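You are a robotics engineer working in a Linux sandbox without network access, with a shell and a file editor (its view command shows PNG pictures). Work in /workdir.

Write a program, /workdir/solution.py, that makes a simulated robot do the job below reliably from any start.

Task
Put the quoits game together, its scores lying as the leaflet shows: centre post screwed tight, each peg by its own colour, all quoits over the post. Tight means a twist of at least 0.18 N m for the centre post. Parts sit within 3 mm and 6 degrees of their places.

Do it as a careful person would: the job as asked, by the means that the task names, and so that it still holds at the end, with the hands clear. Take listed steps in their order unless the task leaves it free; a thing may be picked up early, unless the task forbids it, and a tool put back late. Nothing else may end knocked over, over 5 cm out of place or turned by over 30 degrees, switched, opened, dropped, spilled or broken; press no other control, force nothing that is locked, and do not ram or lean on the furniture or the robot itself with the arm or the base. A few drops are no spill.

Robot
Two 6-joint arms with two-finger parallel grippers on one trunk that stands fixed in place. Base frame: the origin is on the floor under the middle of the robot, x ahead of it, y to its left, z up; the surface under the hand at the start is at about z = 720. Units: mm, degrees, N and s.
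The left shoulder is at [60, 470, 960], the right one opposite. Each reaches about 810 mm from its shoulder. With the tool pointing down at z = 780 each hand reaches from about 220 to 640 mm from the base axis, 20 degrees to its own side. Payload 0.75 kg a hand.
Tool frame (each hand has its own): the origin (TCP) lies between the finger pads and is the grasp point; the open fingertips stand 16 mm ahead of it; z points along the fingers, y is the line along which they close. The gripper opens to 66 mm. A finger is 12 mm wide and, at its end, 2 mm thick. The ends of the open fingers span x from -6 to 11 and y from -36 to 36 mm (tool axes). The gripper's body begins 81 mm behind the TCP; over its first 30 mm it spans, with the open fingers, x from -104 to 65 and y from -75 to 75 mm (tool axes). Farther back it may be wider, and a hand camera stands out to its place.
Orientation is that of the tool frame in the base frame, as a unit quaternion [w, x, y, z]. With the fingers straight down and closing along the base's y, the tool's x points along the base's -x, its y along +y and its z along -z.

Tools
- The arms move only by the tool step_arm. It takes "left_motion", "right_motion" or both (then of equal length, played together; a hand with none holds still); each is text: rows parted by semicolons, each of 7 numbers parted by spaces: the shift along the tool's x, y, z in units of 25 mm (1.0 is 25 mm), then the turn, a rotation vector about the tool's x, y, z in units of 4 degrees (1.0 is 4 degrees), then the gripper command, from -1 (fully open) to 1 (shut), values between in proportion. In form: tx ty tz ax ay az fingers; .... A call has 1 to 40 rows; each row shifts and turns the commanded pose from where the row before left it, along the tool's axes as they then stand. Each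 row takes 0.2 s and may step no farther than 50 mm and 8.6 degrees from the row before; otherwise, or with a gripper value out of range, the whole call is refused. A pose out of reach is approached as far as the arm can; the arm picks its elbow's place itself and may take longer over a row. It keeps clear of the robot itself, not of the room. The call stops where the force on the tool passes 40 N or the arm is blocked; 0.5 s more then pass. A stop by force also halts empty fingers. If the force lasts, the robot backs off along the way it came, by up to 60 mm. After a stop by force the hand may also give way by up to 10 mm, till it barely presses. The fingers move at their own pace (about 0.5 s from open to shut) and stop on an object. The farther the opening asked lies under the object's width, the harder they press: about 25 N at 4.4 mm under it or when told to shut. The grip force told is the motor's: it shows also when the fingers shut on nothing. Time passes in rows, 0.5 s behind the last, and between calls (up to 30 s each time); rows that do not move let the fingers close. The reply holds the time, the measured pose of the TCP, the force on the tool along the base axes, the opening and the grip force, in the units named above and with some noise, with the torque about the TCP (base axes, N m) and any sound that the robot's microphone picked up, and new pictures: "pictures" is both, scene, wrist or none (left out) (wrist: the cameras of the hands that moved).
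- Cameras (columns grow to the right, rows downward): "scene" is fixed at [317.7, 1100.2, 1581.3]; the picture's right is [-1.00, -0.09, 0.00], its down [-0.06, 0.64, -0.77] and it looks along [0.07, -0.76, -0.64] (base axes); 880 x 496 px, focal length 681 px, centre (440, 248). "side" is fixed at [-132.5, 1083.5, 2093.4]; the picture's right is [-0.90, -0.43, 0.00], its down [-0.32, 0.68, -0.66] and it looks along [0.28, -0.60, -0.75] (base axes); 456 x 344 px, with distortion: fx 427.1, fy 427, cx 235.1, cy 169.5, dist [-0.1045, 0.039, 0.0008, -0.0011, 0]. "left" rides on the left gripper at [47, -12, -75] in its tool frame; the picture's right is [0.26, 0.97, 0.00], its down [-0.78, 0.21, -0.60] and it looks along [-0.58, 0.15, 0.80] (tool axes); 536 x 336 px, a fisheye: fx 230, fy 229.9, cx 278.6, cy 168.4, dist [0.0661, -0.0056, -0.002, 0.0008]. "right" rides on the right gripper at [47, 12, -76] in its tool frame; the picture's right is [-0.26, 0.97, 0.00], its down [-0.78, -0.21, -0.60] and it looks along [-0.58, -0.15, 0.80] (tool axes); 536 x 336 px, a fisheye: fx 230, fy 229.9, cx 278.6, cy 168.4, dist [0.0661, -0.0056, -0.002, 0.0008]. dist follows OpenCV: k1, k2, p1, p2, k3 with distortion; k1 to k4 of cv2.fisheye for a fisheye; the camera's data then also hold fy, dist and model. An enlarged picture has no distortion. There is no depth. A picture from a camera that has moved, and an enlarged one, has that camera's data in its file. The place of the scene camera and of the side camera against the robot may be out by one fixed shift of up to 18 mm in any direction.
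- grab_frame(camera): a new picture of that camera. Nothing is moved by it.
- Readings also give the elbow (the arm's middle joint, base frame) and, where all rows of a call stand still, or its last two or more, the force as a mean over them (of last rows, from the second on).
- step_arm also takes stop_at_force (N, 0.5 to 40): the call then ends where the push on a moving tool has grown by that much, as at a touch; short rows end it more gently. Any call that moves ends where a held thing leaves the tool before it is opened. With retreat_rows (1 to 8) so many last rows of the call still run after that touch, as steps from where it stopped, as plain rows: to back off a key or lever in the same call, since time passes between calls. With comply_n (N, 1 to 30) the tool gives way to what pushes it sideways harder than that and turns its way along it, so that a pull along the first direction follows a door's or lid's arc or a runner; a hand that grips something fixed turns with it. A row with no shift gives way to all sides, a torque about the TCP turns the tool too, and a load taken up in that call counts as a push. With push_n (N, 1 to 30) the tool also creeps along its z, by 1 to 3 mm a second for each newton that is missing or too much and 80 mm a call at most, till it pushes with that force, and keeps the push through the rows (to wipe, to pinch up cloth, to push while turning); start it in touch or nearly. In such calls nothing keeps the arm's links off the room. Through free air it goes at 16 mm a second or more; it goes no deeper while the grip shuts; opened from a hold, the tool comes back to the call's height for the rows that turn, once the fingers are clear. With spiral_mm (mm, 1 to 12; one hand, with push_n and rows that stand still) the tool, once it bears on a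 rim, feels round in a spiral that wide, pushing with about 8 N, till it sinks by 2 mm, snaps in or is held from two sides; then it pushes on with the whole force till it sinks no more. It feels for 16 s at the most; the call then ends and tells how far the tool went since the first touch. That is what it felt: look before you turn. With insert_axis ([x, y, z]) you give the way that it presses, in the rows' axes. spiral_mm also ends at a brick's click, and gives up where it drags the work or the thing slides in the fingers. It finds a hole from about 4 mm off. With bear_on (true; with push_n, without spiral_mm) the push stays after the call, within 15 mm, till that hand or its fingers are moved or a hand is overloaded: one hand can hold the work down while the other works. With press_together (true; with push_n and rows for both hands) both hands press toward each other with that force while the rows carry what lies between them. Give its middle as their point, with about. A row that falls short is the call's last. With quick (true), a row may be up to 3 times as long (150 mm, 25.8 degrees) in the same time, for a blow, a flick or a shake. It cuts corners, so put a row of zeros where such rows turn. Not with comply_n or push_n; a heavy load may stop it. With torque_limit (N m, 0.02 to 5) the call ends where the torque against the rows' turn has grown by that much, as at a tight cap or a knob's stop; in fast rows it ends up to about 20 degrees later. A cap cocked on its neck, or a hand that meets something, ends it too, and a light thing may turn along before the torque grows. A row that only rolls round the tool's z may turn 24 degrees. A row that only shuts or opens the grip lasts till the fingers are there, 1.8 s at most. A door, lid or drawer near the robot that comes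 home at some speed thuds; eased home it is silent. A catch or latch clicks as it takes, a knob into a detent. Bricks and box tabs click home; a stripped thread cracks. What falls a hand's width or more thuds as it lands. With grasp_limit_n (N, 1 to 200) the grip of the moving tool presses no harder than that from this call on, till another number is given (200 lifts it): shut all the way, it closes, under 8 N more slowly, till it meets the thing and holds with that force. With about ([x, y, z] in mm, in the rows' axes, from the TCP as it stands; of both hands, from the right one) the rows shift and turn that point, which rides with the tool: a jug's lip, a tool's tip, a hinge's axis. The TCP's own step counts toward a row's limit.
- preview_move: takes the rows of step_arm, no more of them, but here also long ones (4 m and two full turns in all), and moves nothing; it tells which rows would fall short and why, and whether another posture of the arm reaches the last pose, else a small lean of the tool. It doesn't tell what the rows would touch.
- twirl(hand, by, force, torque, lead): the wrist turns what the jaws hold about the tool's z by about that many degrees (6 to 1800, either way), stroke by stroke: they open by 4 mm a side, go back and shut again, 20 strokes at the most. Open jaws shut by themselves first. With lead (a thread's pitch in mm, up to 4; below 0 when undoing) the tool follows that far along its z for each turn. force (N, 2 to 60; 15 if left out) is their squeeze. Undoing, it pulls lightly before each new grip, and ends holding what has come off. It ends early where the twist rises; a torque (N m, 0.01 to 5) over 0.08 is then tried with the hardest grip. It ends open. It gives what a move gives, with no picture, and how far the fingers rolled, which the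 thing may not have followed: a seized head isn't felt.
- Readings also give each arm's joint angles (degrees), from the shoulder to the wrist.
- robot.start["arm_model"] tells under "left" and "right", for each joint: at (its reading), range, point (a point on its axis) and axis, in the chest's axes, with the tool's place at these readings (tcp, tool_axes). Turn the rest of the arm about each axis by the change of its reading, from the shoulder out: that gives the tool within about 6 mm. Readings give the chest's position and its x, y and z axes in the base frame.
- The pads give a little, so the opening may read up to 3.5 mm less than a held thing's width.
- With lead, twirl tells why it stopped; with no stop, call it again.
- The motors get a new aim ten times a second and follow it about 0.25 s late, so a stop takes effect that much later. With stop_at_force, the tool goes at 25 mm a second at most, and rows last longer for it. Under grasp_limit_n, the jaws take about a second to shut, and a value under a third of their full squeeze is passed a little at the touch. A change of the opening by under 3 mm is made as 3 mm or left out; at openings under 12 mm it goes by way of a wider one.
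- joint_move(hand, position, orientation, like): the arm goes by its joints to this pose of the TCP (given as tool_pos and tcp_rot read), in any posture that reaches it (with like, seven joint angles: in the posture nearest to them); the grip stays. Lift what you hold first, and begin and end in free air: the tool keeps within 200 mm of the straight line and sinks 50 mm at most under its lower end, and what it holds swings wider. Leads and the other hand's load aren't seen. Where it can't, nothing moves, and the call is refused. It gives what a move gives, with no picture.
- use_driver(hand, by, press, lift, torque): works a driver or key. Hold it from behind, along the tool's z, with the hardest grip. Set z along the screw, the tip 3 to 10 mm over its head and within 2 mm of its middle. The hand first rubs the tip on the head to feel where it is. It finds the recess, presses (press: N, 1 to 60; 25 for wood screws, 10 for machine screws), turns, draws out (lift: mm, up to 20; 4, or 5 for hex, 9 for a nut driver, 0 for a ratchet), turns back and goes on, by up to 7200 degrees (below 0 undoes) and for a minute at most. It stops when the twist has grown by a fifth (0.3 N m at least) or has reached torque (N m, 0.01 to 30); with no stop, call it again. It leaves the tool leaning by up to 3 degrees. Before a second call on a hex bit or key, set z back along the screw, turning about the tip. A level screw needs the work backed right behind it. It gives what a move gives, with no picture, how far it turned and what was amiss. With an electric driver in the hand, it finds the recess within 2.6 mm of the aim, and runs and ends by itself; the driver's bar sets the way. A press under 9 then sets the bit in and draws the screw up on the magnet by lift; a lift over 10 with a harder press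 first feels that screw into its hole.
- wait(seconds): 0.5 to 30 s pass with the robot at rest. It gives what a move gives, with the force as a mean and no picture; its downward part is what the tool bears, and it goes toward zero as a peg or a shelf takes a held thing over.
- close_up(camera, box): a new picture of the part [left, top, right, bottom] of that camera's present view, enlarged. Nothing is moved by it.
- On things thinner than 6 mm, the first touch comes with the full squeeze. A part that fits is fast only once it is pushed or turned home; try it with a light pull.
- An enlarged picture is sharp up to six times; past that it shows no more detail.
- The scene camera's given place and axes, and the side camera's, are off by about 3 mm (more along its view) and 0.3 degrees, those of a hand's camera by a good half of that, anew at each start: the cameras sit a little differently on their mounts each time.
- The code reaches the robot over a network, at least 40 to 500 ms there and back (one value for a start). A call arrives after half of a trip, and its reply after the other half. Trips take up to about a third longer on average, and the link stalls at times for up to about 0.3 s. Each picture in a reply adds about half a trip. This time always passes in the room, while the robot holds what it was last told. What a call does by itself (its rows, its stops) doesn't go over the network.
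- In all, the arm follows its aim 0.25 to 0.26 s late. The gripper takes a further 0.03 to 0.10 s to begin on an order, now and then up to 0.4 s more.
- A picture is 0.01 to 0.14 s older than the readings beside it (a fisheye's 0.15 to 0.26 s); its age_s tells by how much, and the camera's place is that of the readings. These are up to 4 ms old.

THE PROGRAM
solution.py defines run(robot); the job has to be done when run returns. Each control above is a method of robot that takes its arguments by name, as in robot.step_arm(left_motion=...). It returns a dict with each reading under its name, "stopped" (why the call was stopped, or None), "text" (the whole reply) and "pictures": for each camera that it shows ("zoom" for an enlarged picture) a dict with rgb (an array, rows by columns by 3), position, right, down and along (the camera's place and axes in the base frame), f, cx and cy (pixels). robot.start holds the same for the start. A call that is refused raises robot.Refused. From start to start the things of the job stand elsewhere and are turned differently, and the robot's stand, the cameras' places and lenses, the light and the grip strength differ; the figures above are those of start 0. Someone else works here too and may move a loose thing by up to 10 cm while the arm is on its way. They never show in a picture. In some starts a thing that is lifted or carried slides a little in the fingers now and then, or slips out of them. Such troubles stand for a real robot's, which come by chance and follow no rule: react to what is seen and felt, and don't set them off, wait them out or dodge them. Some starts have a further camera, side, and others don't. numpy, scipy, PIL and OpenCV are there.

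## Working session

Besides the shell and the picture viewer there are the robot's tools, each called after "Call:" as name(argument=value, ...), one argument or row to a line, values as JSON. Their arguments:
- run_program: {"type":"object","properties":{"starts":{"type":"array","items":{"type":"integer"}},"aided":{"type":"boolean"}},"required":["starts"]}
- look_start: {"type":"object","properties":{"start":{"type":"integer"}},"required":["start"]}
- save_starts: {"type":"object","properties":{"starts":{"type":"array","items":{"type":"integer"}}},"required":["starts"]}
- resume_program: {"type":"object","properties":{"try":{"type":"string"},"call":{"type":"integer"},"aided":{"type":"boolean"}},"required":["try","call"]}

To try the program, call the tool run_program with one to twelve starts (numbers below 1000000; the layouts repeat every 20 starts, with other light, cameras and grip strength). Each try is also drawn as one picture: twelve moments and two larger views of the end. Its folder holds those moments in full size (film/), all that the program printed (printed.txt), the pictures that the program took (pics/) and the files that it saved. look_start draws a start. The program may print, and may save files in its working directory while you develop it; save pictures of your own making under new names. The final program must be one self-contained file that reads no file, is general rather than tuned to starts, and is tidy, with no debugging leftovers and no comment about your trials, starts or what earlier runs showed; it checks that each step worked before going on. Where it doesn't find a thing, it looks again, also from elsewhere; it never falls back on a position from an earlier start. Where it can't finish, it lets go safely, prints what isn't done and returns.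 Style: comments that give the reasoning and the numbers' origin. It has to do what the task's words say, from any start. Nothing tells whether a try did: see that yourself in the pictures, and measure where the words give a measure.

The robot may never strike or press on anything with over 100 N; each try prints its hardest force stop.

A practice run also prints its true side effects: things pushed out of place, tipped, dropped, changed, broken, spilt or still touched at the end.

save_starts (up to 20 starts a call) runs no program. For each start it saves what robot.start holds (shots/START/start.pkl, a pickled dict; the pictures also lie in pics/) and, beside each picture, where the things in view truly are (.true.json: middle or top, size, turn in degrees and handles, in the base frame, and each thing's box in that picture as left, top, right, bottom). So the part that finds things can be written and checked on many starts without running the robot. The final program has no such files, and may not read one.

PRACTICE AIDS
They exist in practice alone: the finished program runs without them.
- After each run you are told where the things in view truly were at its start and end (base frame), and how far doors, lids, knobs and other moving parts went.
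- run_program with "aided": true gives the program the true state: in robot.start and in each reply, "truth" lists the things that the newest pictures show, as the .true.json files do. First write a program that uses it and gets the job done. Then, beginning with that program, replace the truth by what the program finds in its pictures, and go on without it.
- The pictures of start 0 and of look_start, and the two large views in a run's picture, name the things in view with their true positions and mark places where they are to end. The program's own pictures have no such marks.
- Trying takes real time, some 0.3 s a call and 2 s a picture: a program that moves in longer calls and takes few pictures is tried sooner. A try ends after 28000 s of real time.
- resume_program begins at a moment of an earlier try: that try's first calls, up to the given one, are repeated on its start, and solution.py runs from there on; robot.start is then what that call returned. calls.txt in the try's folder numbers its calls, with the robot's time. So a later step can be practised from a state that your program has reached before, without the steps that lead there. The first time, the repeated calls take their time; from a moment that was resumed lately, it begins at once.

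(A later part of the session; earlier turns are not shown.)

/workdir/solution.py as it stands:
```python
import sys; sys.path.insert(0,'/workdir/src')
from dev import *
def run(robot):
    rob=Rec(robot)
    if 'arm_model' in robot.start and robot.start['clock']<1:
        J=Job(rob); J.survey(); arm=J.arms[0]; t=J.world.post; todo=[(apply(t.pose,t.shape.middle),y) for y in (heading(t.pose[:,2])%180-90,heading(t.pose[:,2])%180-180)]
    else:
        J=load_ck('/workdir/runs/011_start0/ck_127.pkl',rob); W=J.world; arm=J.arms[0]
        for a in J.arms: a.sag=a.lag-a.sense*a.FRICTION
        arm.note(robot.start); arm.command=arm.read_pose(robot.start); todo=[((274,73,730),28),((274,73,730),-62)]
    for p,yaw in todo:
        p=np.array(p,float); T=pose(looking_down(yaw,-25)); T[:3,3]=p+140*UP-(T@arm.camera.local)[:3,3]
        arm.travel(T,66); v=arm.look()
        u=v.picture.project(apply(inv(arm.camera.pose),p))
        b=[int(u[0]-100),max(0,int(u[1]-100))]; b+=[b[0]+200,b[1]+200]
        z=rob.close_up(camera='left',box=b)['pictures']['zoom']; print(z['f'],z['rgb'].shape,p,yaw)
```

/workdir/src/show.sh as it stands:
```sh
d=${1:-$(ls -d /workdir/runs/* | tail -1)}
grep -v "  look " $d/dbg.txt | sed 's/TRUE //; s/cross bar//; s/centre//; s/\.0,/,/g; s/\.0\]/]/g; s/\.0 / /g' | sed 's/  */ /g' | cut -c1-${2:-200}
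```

```bash
cd /workdir; bash src/show.sh runs/017_start0 170 | grep -v "^ err" | grep -v "^\[\]" | head -90; echo; cat runs/015_start0/solution.py; bash src/show.sh runs/015_start0 170 | grep -v "^ err" | head -90
```

```text
TAKE red peg left 0 [ 0.05 -2.46 50.01 -127.23 -127.23 0.71] [ 14.27 39.5 86.3 -0. 54.19 -75.73]
closed 18.6 25.1 None
lift None 18.7
in hand [-1.21 -0.08 -0.77 -0.56 -0.76 0.01]
 red quoit peg [527, 349, 812] yaw -90 tilt 0 [768, 855]
over [ 1.36 -3.73 22.23] [12.1 -0.26 -0.02] inhand [-1.02 0.11 -0.38 -0.81 -0.23 0. ] [-2.6, 0.8, 1]
 red quoit peg [516, 163, 794] yaw -33 tilt 12 [749, 838]
dip [ 1.09 -3.65 15.13] [12.09 -0.32 -0.16] inhand [-0.98 0.12 -0.5 -0.84 -0.5 0.01] [-9.3, 5.5, 4.8]
 red quoit peg [516, 163, 786] yaw -32 tilt 12 [742, 830]
sweep [-0.37 -1.95 14. ] [13.25 0.43 0.36] inhand [-0.89 0.2 -0.84 -0.04 0.23 -0. ] [-9, 3.2, 4.6]
 red quoit peg [520, 164, 785] yaw -33 tilt 14 [740, 829]
straight [-0.79 0.7 10.5 ] [-0.04 -0.71 0.39] inhand [-0.83 0.24 -1.17 0.26 -0.07 -0. ] [7.7, -5.1, 2.1]
 red quoit peg [516, 159, 782] yaw -33 tilt 1 [739, 825]
down [-1.24 0.51 5.61] [0.14 2.53 0.02] inhand [-1.03 0.22 -1.56 0.56 2.66 -0.02] [-9.3, 6.8, 10]
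 red quoit peg [518, 157, 777] yaw -32 tilt 4 [733, 821]
press8 [-1.07 0.62 5.09] [0.12 3.82 0.01] inhand [-1.13 0.24 -1.76 0.58 4.22 -0.03] [-1.3, 1, 15.1]
 red quoit peg [519, 157, 777] yaw -32 tilt 6 [733, 820]
press16 [-1. 0.54 -2.67] [ 0.17 0.57 -0.07] inhand [-0.95 0.31 -2.56 0.52 0.32 -0. ] [0.5, -1.3, 15.4]
 red quoit peg [516, 158, 770] yaw -33 tilt 1 [727, 813]
press24 [-0.06 0.49 -8.18] [ 0.19 0.77 -0.09] inhand [-0.95 0.31 -2.56 0.52 0.32 -0. ] [5.2, -4.4, 18.8]
 red quoit peg [516, 158, 770] yaw -33 tilt 0 [727, 813]
ease [ 0.09 0.33 -7.92] [ 0.26 0.94 -0.1 ] inhand [-0.94 0.31 -2.56 0.52 0.32 -0. ] [-12.2, 8.3, 6.2]
 red quoit peg [516, 158, 770] yaw -33 tilt 0 [727, 813]
seated [ 0.8 -0.64 -3.32 0.32 -0.22 0. ]
 lower [403, 194, 739] yaw 163 tilt 0 [720, 758]
 red quoit peg [516, 158, 770] yaw -33 tilt 0 [727, 813]
TAKE blue peg left 0 [ 0.69 2.43 49.99 109.38 -142.55 -0.2 ] [ 1.08 37.09 90.94 -0. 51.97 76.08]
closed 18.6 25.4 None
lift None 18.6
in hand [ 0.43 0.32 -0.77 0.88 -1.6 -0. ]
 blue quoit peg [528, 453, 812] yaw -92 tilt 1 [769, 856]
over [ 0.86 -1.35 22.88] [12.09 0.19 0.05] inhand [ 1.18 0.27 -1.98 0.72 -2.02 -0.01] [2.5, -0.8, 3.1]
 blue quoit peg [295, 235, 794] yaw 146 tilt 12 [749, 839]
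dip [ 1.05 -2.35 15.05] [12.08 1.14 -0.04] inhand [ 1.14 0.23 -2.09 0.37 -1.06 -0. ] [-0.9, 1.9, 8.8]
 blue quoit peg [294, 233, 786] yaw 146 tilt 13 [741, 831]
sweep [-1.6 -0.09 11.71] [12.45 0.56 0.02] inhand [ 1.15 0.18 -2.14 0.49 -0.42 0. ] [-2.1, -1.2, 9.9]
 blue quoit peg [298, 233, 783] yaw 146 tilt 13 [738, 827]
straight [0.97 0.26 9.9 ] [ 0.67 1.77 -0.94] inhand [ 1.23 0.07 -1.69 1.38 1.73 0.02] [0.6, -4.1, 2.1]
 blue quoit peg [293, 231, 782] yaw 147 tilt 1 [738, 825]
down [-1.16 1.01 0.17] [-0.97 -1.79 0.03] inhand [ 1.13 0.14 -2.23 0.46 -0.39 0. ] [-1.8, -1.1, 10.9]
 blue quoit peg [292, 232, 771] yaw 145 tilt 1 [728, 815]
press8 [-1.06 1.05 -0.86] [-1.13 -1.99 -0.2 ] inhand [ 1.19 0.18 -2.52 0.36 -0.48 -0. ] [-0.2, 0.2, 16.8]
 blue quoit peg [292, 232, 770] yaw 146 tilt 1 [727, 813]
press16 [-1.02 1.08 -1.1 ] [-0.86 -1.89 -0.47] inhand [ 1.14 0.24 -3.07 0.67 -0.32 0. ] [0.4, -2.1, 17.3]
 blue quoit peg [292, 232, 770] yaw 146 tilt 0 [727, 813]
press24 [ 0.46 0.81 -3.83] [-0.56 -0.46 -0.39] inhand [ 0.69 0.22 -3.4 0.82 0.84 0.01] [2.8, -3.6, 17.1]
 blue quoit peg [292, 232, 770] yaw 146 tilt 0 [727, 813]
ease [ 1.85 0.01 -2.24] [ 0.24 1.49 -0.53] inhand [ 0.35 0.18 -4.88 1.64 2.8 0.02] [-2, 0.3, 9.2]
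 blue quoit peg [292, 232, 770] yaw 146 tilt 0 [727, 813]
seated [-0.99 1.05 -4.17 0.63 0.66 -0. ]
 lower [404, 194, 739] yaw 161 tilt 0 [720, 758]
 blue quoit peg [292, 232, 770] yaw 146 tilt 0 [727, 813]
TAKE green peg left 0 [ 2.57 0.04 49.98 0. -179.5 0.49] [19.75 42.23 80.84 -0. 56.93 19.75]
closed 18.6 25.5 None
lift None 18.6
in hand [ 0.01 0.25 0.39 0.69 -2.67 0.02]
 green quoit peg [528, 299, 812] yaw -91 tilt 2 [769, 855]
over [-0.81 -3.11 22.76] [11.92 0.45 0.05] inhand [ 0.35 0.22 -0.01 0.71 -2.94 0.02] [1.1, -1.5, 1.7]
 green quoit peg [371, 86, 794] yaw -139 tilt 12 [749, 838]
dip [-1.4 -2.61 15.7 ] [11.81 2.18 0.25] inhand [ 0.24 0.22 -0.56 0.5 -0.7 0.01] [3.4, -3, 6.6]
 green quoit peg [373, 85, 786] yaw -138 tilt 13 [741, 830]
sweep [-2.24 -1.69 15.23] [12.7 0.02 0.39] inhand [ 0.21 0.24 -0.67 0.42 -0.49 0.01] [3.7, -5.8, 5.2]
 green quoit peg [373, 86, 785] yaw -138 tilt 13 [740, 829]
straight [-2.54 0.39 10.79] [0.11 0.49 0.92] inhand [ 0.13 0.25 -0.85 0.72 0.52 0. ] [-0.3, -0.9, -1.4]
 green quoit peg [369, 81, 781] yaw -139 tilt 2 [738, 825]
down [-2.47 0.08 3.72] [ 0. -0.11 -0.11] inhand [ 0.06 0.24 -0.78 0.94 0.79 0. ] [0.4, -2, 7.9]
 green quoit peg [368, 81, 774] yaw -138 tilt 1 [731, 818]
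press8 [-2.2 0.28 -0.88] [-0.29 -1.17 -0.33] inhand [ 0.17 0.26 -0.81 0.76 -0.35 0.01] [2.1, -3.5, 10.9]
 green quoit peg [367, 82, 770] yaw -137 tilt 0 [727, 813]
press16 [-2.24 0.28 -1.09] [-0.3 -1.12 -0.46] inhand [ 0.11 0.27 -1.14 0.75 -0.31 0.01] [1.2, -2.2, 17.2]
 green quoit peg [367, 82, 770] yaw -137 tilt 0 [727, 813]
press24 [ 0.84 0.28 -8.32] [-0.31 -0.43 -0.51] inhand [ 0.12 0.27 -1.14 0.74 -0.31 0.01] [4.4, -7.9, 16.9]
 green quoit peg [367, 82, 770] yaw -138 tilt 0 [727, 813]
ease [ 0.88 0.33 -8.4 ] [-0.43 -0.38 -0.7 ] inhand [ 0.12 0.27 -1.13 0.74 -0.3 0.01] [-1.9, 0.3, 6.5]
 green quoit peg [367, 82, 770] yaw -137 tilt 0 [727, 813]
seated [ 1.76 -0.06 -3.07 0.06 -0.28 -0. ]
 lower [404, 194, 739] yaw 161 tilt 0 [720, 758]
 green quoit peg [367, 82, 770] yaw -137 tilt 0 [727, 813]
TAKE yellow peg left 0 [ 2.51 -0.01 50. 0. -179.94 -0.08] [ 7.75 38.07 88.82 -0. 53.11 7.75]
closed 18.6 25.3 None
lift None 18.6
in hand [-0.05 0.03 1.08 0.39 -4.51 -0. ]
 yellow quoit peg [527, 402, 812] yaw -90 tilt 4 [768, 855]
over [-0.4 -4.54 23.23] [11.88 0.19 0.02] inhand [ 0.94 0.07 0.16 -0.4 -5.86 -0.01] [1.7, 0, 1.7]
 yellow quoit peg [444, 309, 794] yaw -108 tilt 12 [749, 838]
dip [ 1.01 -4.28 15.94] [11.87 0.66 0.12] inhand [ 0.97 0.07 -0.06 -0.36 -5.82 -0.01] [-0.7, 1.2, 9.6]
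 yellow quoit peg [443, 310, 786] yaw -108 tilt 12 [741, 831]
sweep [-1.78 -3.68 13.77] [13.04 2.07 0.27] inhand [ 1.83 0.04 1.46 0.14 -2.86 -0. ] [1.3, -1.3, 13.2]
 yellow quoit peg [449, 310, 785] yaw -105 tilt 18 [740, 831]
straight [-1.46 0.66 8.5 ] [-0.05 2.38 0.83] inhand [ 1.82 -0. 0.95 -0.04 -0.2 -0. ] [-0.9, 0.6, -1.3]

import sys; sys.path.insert(0,'/workdir/src')
from dev import *
def run(robot):
    rob=Rec(robot)
    try: go(rob)
    finally: rob.save()
def go(rob):
    J=load_ck('/workdir/runs/011_start0/ck_122.pkl',rob); W=J.world; arm=J.arms[0]; post,lower=W.post,W.lower
    for a in J.arms: a.sag=a.lag-a.sense*a.FRICTION
    def rep(tag):
        r=arm.reply; dbg(tag,'q6 %.1f lag'%arm.tool.q[5],arm.aim-arm.tool.q,'F',r['left_contact_force'],'M',r['left_ft_torque'],'w',arm.width,r['stopped'],[l for l in r['text'].split('\n') if 'sound' in l or 'heard' in l])
    def look():
        lower.loosen(NUDGED); post.loosen((0.5,0.5,1,0.5,0.5,0)); arm.look(); tr(rob,'post','lower'); dbg('   est post',untwist(inv(lower.pose)@post.pose),'tool in post',apply(inv(post.pose),arm.pose[:3,3]))
    def roll(to,step=20,**k):
        a=arm.aim; b=a.copy(); b[5]=to; n=int(abs(to-a[5])/step)+1
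        return arm.play(list(np.linspace(a,b,n+1)[1:])+[b],**k)
    def press(F): a=arm.aim; arm.play(list(np.linspace(a,a+arm.strain(F,(0,0,0)),5)[1:]))
    arm.play(arm.straight(shift(z=-3)@arm.pose,3)); rep('down')
    press(15); rep('press'); look()
    roll(-150); rep('roll'); look()
    for stroke in range(5):
        press(-15); rep('unpress')
        arm.set_fingers(60); 
        if post.parent is arm.tool: post.put(lower,inv(lower.pose)@post.pose,(1,1,3,1,1,1))
        roll(150); look()
        def goal(h=0): T=arm.pose; return pose(turn_onto(T[:3,2],-UP)@T[:3,:3],apply(lower.pose,(103+h)*UP))
        if np.linalg.norm(arm.error(goal(),0*UP)[0][:2])>1.5 or stroke==4:
            arm.slide(goal(45)); arm.look(); arm.settle(lambda:goal(45),0*UP,1.0); arm.slide(goal()); look(); arm.error(goal(),0*UP)
        arm.set_fingers(0); rep('closed'); press(15); rep('press')
        if stroke<4: st=roll(-150,torque_limit=0.1); rep('roll'); look()
    save_ck(J)
    roll(100); 
    for k in range(30):
        a=arm.aim; b=a.copy(); b[5]-=3
        arm.play([(a+b)/2,b,b,b],pictures='wrist'); r=arm.reply; rob.truth=r['truth']
        T={u['name']:u for u in r['truth']}; P,B=T['centre post'],T['lower cross bar']
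        dbg('q6 %.1f lag %.2f'%(arm.tool.q[5],arm.aim[5]-arm.tool.q[5]),'F',r['left_contact_force'],'Mz',r['left_ft_torque'][2],'w',arm.width,r['left_grip_force'],'post',P['yaw'],'bar',B['yaw'],B['centre'],'rel',wrap(P['yaw']-B['yaw']),r['stopped'],[l for l in r['text'].split('\n') if l[:4] not in ('left','righ','ches','cloc')])
down q6 -1 lag [ 0.1 0.5 0.17 -0.27 -0.17 0.44] F [-0.8, 0.5, 2.3] M [0.08, 0.05, 0] w 24.7 None []
press q6 -0.9 lag [ 0.03 1.46 1.13 -0.26 0.09 0.33] F [1.6, -1, 11.8] M [0.1, -0.09, 0.03] w 24.7 None []
 lower [401, 199, 739] yaw 165 tilt 0 [720, 758]
 post [401, 199, 800] yaw -136 tilt 0 [749, 852]
 est post [ -0.31 -0.7 26.51 0.83 -0.97 -120.02] tool in post [-0.47 0.2 81.95]
roll q6 -149.8 lag [-0.11 1.43 1.01 -0.14 -0.45 -0.15] F [-1.1, -0.2, 15.8] M [0.14, 0.02, 0.12] w 24.7 None []
 lower [401, 199, 739] yaw 165 tilt 0 [720, 758]
 post [401, 199, 800] yaw 75 tilt 0 [748, 851]
 est post [ 0.09 0.1 26.08 0.66 1.29 90.82] tool in post [-0.54 0.15 81.62]
unpress q6 -149.9 lag [-0.1 0.05 0.09 -0.01 -0.43 -0.14] F [-2.8, 3.2, 5.4] M [-0.01, -0.09, 0] w 24.7 None []
 lower [401, 199, 739] yaw 165 tilt 0 [720, 758]
 post [401, 199, 800] yaw 75 tilt 0 [748, 851]
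 est post [ 0.03 0.77 26.94 1.28 0.05 90.59] tool in post [ 1.44 0.52 80.42]
closed q6 149.5 lag [-0.17 -0.03 0.2 -0.07 -0.01 0.48] F [-2.4, 1.2, -0.7] M [-0.15, -0.24, -0.03] w 24.6 None []
press q6 149.9 lag [-0.19 1.42 1. -0.23 0.18 0.11] F [1.6, -1.3, 11.9] M [-0.07, 0.19, 0] w 24.6 None []
roll q6 -149.9 lag [ 0.12 1.24 1. -0.29 0.27 -0.11] F [2.9, -1.8, 8.3] M [0.11, 0.09, 0.1] w 24.4 None []
 lower [401, 199, 739] yaw 165 tilt 0 [720, 758]
 post [401, 200, 799] yaw 135 tilt 0 [747, 850]
 est post [ 0. 0.42 26.16 0.99 0.59 90.6 ] tool in post [-0.42 2.87 79.88]
unpress q6 -150 lag [ 0.09 -0.19 0.17 -0.03 0.13 0.02] F [3.1, -2.1, -0.7] M [0.11, 0.11, 0.01] w 24.4 None []
 lower [401, 199, 739] yaw 165 tilt 0 [720, 758]
 post [401, 199, 799] yaw 135 tilt 0 [747, 850]
 est post [ 0.33 0.31 26.31 0.74 0.23 90.6 ] tool in post [-0.24 1.31 79.51]
closed q6 149.8 lag [ 0.05 -0.14 0. -0.14 -0.04 0.23] F [0.4, 0.8, -0.9] M [-0.05, -0.08, 0.03] w 24.4 None []
press q6 149.5 lag [ 0.07 1.24 0.87 -0.45 0.12 0.48] F [2.3, -3.5, 14.1] M [0.14, 0.12, 0.04] w 24.4 None []
roll q6 -149.8 lag [-0.08 1.15 0.74 -0.16 0.34 -0.18] F [3.2, -2.2, 8.1] M [0.21, 0.1, 0.12] w 24.4 None []
 lower [401, 199, 739] yaw 165 tilt 0 [720, 758]
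 post [401, 199, 798] yaw -163 tilt 0 [746, 849]
 est post [-0.26 0.45 25.09 0.93 0.77 90.6 ] tool in post [-0.39 1.09 79.47]
unpress q6 -149.8 lag [-0.08 -0.24 -0.16 -0.02 0.35 -0.18] F [0.7, -1.1, 1.1] M [0.01, -0.05, 0.02] w 24.4 None []
 lower [401, 199, 739] yaw 165 tilt 0 [720, 758]
 post [401, 199, 798] yaw -163 tilt 0 [746, 849]
 est post [-0.25 -0.17 25.16 0.66 0.83 90.6 ] tool in post [ 1.07 0.05 79.17]
closed q6 149.6 lag [ 0.04 -0.33 0.05 -0.21 -0.13 0.4 ] F [-0.8, 0.9, -0.4] M [-0.06, -0.12, -0.09] w 24.6 None []
press q6 149.7 lag [ 0.03 1.05 0.91 -0.23 0.01 0.28] F [1.1, -1.3, 11.4] M [-0.04, -0.07, 0.06] w 24.6 None []
roll q6 -149.9 lag [-0.03 0.94 0.79 -0.14 0.17 -0.06] F [2.3, -2.3, 5.8] M [0.08, 0, 0.11] w 24.6 None []
 lower [401, 200, 739] yaw 165 tilt 0 [720, 758]
 post [401, 200, 797] yaw -100 tilt 0 [745, 848]
 est post [-0.28 0.09 24.18 0.88 0.81 90.6 ] tool in post [-0.27 0.6 79.15]
unpress q6 -149.8 lag [-0.06 -0.48 -0.04 0.08 0.08 -0.16] F [-0.1, -0.3, -0.4] M [-0.13, -0.16, 0] w 24.6 None []
 lower [401, 200, 739] yaw 165 tilt 0 [720, 758]
 post [401, 200, 797] yaw -100 tilt 0 [745, 848]
 est post [-0.03 0.46 23.64 1.1 0.3 90.59] tool in post [ 0.07 0.17 79.39]
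closed q6 149.8 lag [-0.05 -0.41 -0.09 -0.14 0.07 0.2 ] F [1.9, -1.1, 0.3] M [-0.01, -0.23, -0.04] w 24.7 None []
press q6 149.9 lag [-0.07 0.95 0.81 -0.14 0.05 0.1 ] F [1.7, -2.1, 9.1] M [-0.04, 0.18, -0.01] w 24.7 None []
roll q6 -150 lag [-0.06 0.87 0.65 -0.26 0.26 -0.05] F [1.2, -0.9, 5.2] M [0.06, -0.14, 0.13] w 24.6 None []
 lower [400, 200, 739] yaw 165 tilt 0 [720, 758]
 post [400, 200, 796] yaw -41 tilt 0 [744, 847]
 est post [-0.04 0.42 22.83 1.03 0.57 90.6 ] tool in post [-0.3 0.69 79.08]
unpress q6 -149.8 lag [-0.1 -0.49 -0.29 -0.02 0.26 -0.16] F [1.3, -0.8, -0.7] M [-0.01, -0.13, -0.01] w 24.6 None []
 lower [400, 200, 739] yaw 165 tilt 0 [720, 758]
 post [400, 200, 796] yaw -41 tilt 0 [744, 847]
 est post [ 0.11 0.56 22.71 1.08 0.35 90.59] tool in post [ 0.9 -0.04 79.04]
 lower [400, 200, 739] yaw 165 tilt 0 [720, 758]
 post [400, 200, 796] yaw -41 tilt 0 [744, 847]
 est post [-0.02 0.34 22.64 0.91 0.31 90.6 ] tool in post [ 0.94 0.77 80.72]
closed q6 150.8 lag [-0.05 0.3 0.62 -0.12 -0.15 -0.17] F [2.4, -1.5, 6.4] M [0.03, 0.23, 0.06] w 24.4 None []
press q6 150.7 lag [-0.02 1.89 1.12 -0.2 0.39 -0.1 ] F [1, -1.5, 17.4] M [-0.13, -0.03, 0.07] w 24.4 None []
q6 97.9 lag -0.85 F [0.8, -2.4, 17.1] Mz 0.2 w 24.4 24.6 post -93 bar 165 [399, 200, 739] rel 102 None []
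q6 94.2 lag -0.17 F [-0.1, -0.4, 16] Mz 0.13 w 24.4 25.3 post -96 bar 165 [399, 200, 739] rel 99 None []
q6 91.8 lag -0.84 F [1.6, -1.9, 15] Mz 0.22 w 24.4 24.5 post -99 bar 164 [399, 200, 739] rel 97 None []
q6 88.7 lag -0.73 F [-0.7, 0.3, 14.8] Mz 0.15 w 24.4 25.5 post -102 bar 165 [399, 200, 739] rel 93 None []
q6 86 lag -0.95 F [1.5, -2.3, 14.9] Mz 0.19 w 24.4 24.8 post -105 bar 165 [399, 201, 739] rel 90 None []
q6 82.2 lag -0.22 F [-0.6, 0, 14.7] Mz 0.14 w 24.4 24.9 post -108 bar 165 [399, 201, 739] rel 87 None []
q6 79.4 lag -0.42 F [3.4, -1.6, 17.6] Mz 0.13 w 24.4 24.8 post -111 bar 164 [399, 200, 739] rel 85 None []
q6 76.4 lag -0.36 F [3.3, -3.5, 14.7] Mz 0.13 w 24.4 25.1 post -114 bar 164 [399, 201, 739] rel 82 None []
q6 73.9 lag -0.90 F [0.9, -1.7, 13.5] Mz 0.19 w 24.4 24.8 post -117 bar 164 [399, 200, 739] rel 79 None []
q6 70.6 lag -0.58 F [3.6, -3.2, 16.1] Mz 0.17 w 24.4 24.9 post -120 bar 164 [399, 201, 739] rel 76 None []
q6 67.7 lag -0.70 F [1.2, -1.2, 13.4] Mz 0.19 w 24.4 25.3 post -123 bar 164 [399, 200, 739] rel 73 None []
q6 64.7 lag -0.65 F [0.4, -0.7, 14.7] Mz 0.21 w 24.4 25.2 post -126 bar 164 [398, 201, 739] rel 70 None []
q6 61.7 lag -0.74 F [0, -1, 15.3] Mz 0.21 w 24.4 25.1 post -128 bar 164 [398, 201, 739] rel 68 None []
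q6 59 lag -0.96 F [-0.7, -0.7, 14.3] Mz 0.34 w 24.4 25 post -131 bar 164 [398, 201, 739] rel 65 None []
q6 56.1 lag -1.13 F [-0.7, -1.9, 14.4] Mz 0.37 w 24.4 25.6 post -132 bar 164 [398, 201, 739] rel 64 None []
q6 53.2 lag -1.16 F [1.7, -2.1, 13.2] Mz 0.34 w 24.4 24.9 post -133 bar 164 [398, 201, 739] rel 63 None []
q6 50 lag -1.01 F [0.9, -1.7, 12.3] Mz 0.33 w 24.6 25.2 post -133 bar 164 [398, 201, 739] rel 63 None []
q6 46.9 lag -0.86 F [0.6, -1.3, 11.4] Mz 0.32 w 24.7 25 post -133 bar 164 [398, 201, 739] rel 63 None []
q6 43.5 lag -0.47 F [2, -1.7, 10.8] Mz 0.24 w 24.6 24.8 post -133 bar 164 [398, 201, 739] rel 63 None []
q6 40.2 lag -0.20 F [2.9, -3.8, 10.5] Mz 0.2 w 24.6 25.1 post -133 bar 164 [398, 201, 739] rel 63 None []
q6 37.2 lag -0.19 F [3.5, -2.9, 8.7] Mz 0.27 w 24.4 24.8 post -133 bar 164 [398, 201, 739] rel 63 None []
q6 34.4 lag -0.41 F [1.8, -1.4, 10] Mz 0.3 w 24.4 25 post -133 bar 164 [398, 201, 739] rel 63 None []
q6 31.9 lag -0.93 F [1, -2, 9.3] Mz 0.37 w 24.6 24.8 post -133 bar 164 [398, 201, 739] rel 63 None []
q6 28.5 lag -0.51 F [0.3, -1.8, 8.9] Mz 0.29 w 24.6 25.2 post -134 bar 164 [398, 201, 739] rel 62 None []
q6 25.7 lag -0.70 F [2, -2.7, 8.3] Mz 0.41 w 24.6 25.1 post -134 bar 164 [398, 201, 739] rel 62 None []
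q6 22.9 lag -0.87 F [1.4, -2.2, 7.9] Mz 0.33 w 24.7 24.8 post -134 bar 164 [398, 201, 739] rel 62 None []
q6 19.5 lag -0.48 F [-0.3, -1.2, 10] Mz 0.21 w 24.6 24.8 post -134 bar 164 [398, 201, 739] rel 62 None []
q6 16.6 lag -0.55 F [3.2, -2.9, 9.4] Mz 0.25 w 24.4 24.6 post -134 bar 164 [398, 201, 739] rel 62 None []
q6 13.5 lag -0.55 F [1, -3, 8.2] Mz 0.28 w 24.4 25.2 post -134 bar 164 [398, 201, 739] rel 62 None []
q6 10.6 lag -0.59 F [0.3, -2, 7.8] Mz 0.29 w 24.4 24.7 post -134 bar 164 [398, 201, 739] rel 62 None []
```

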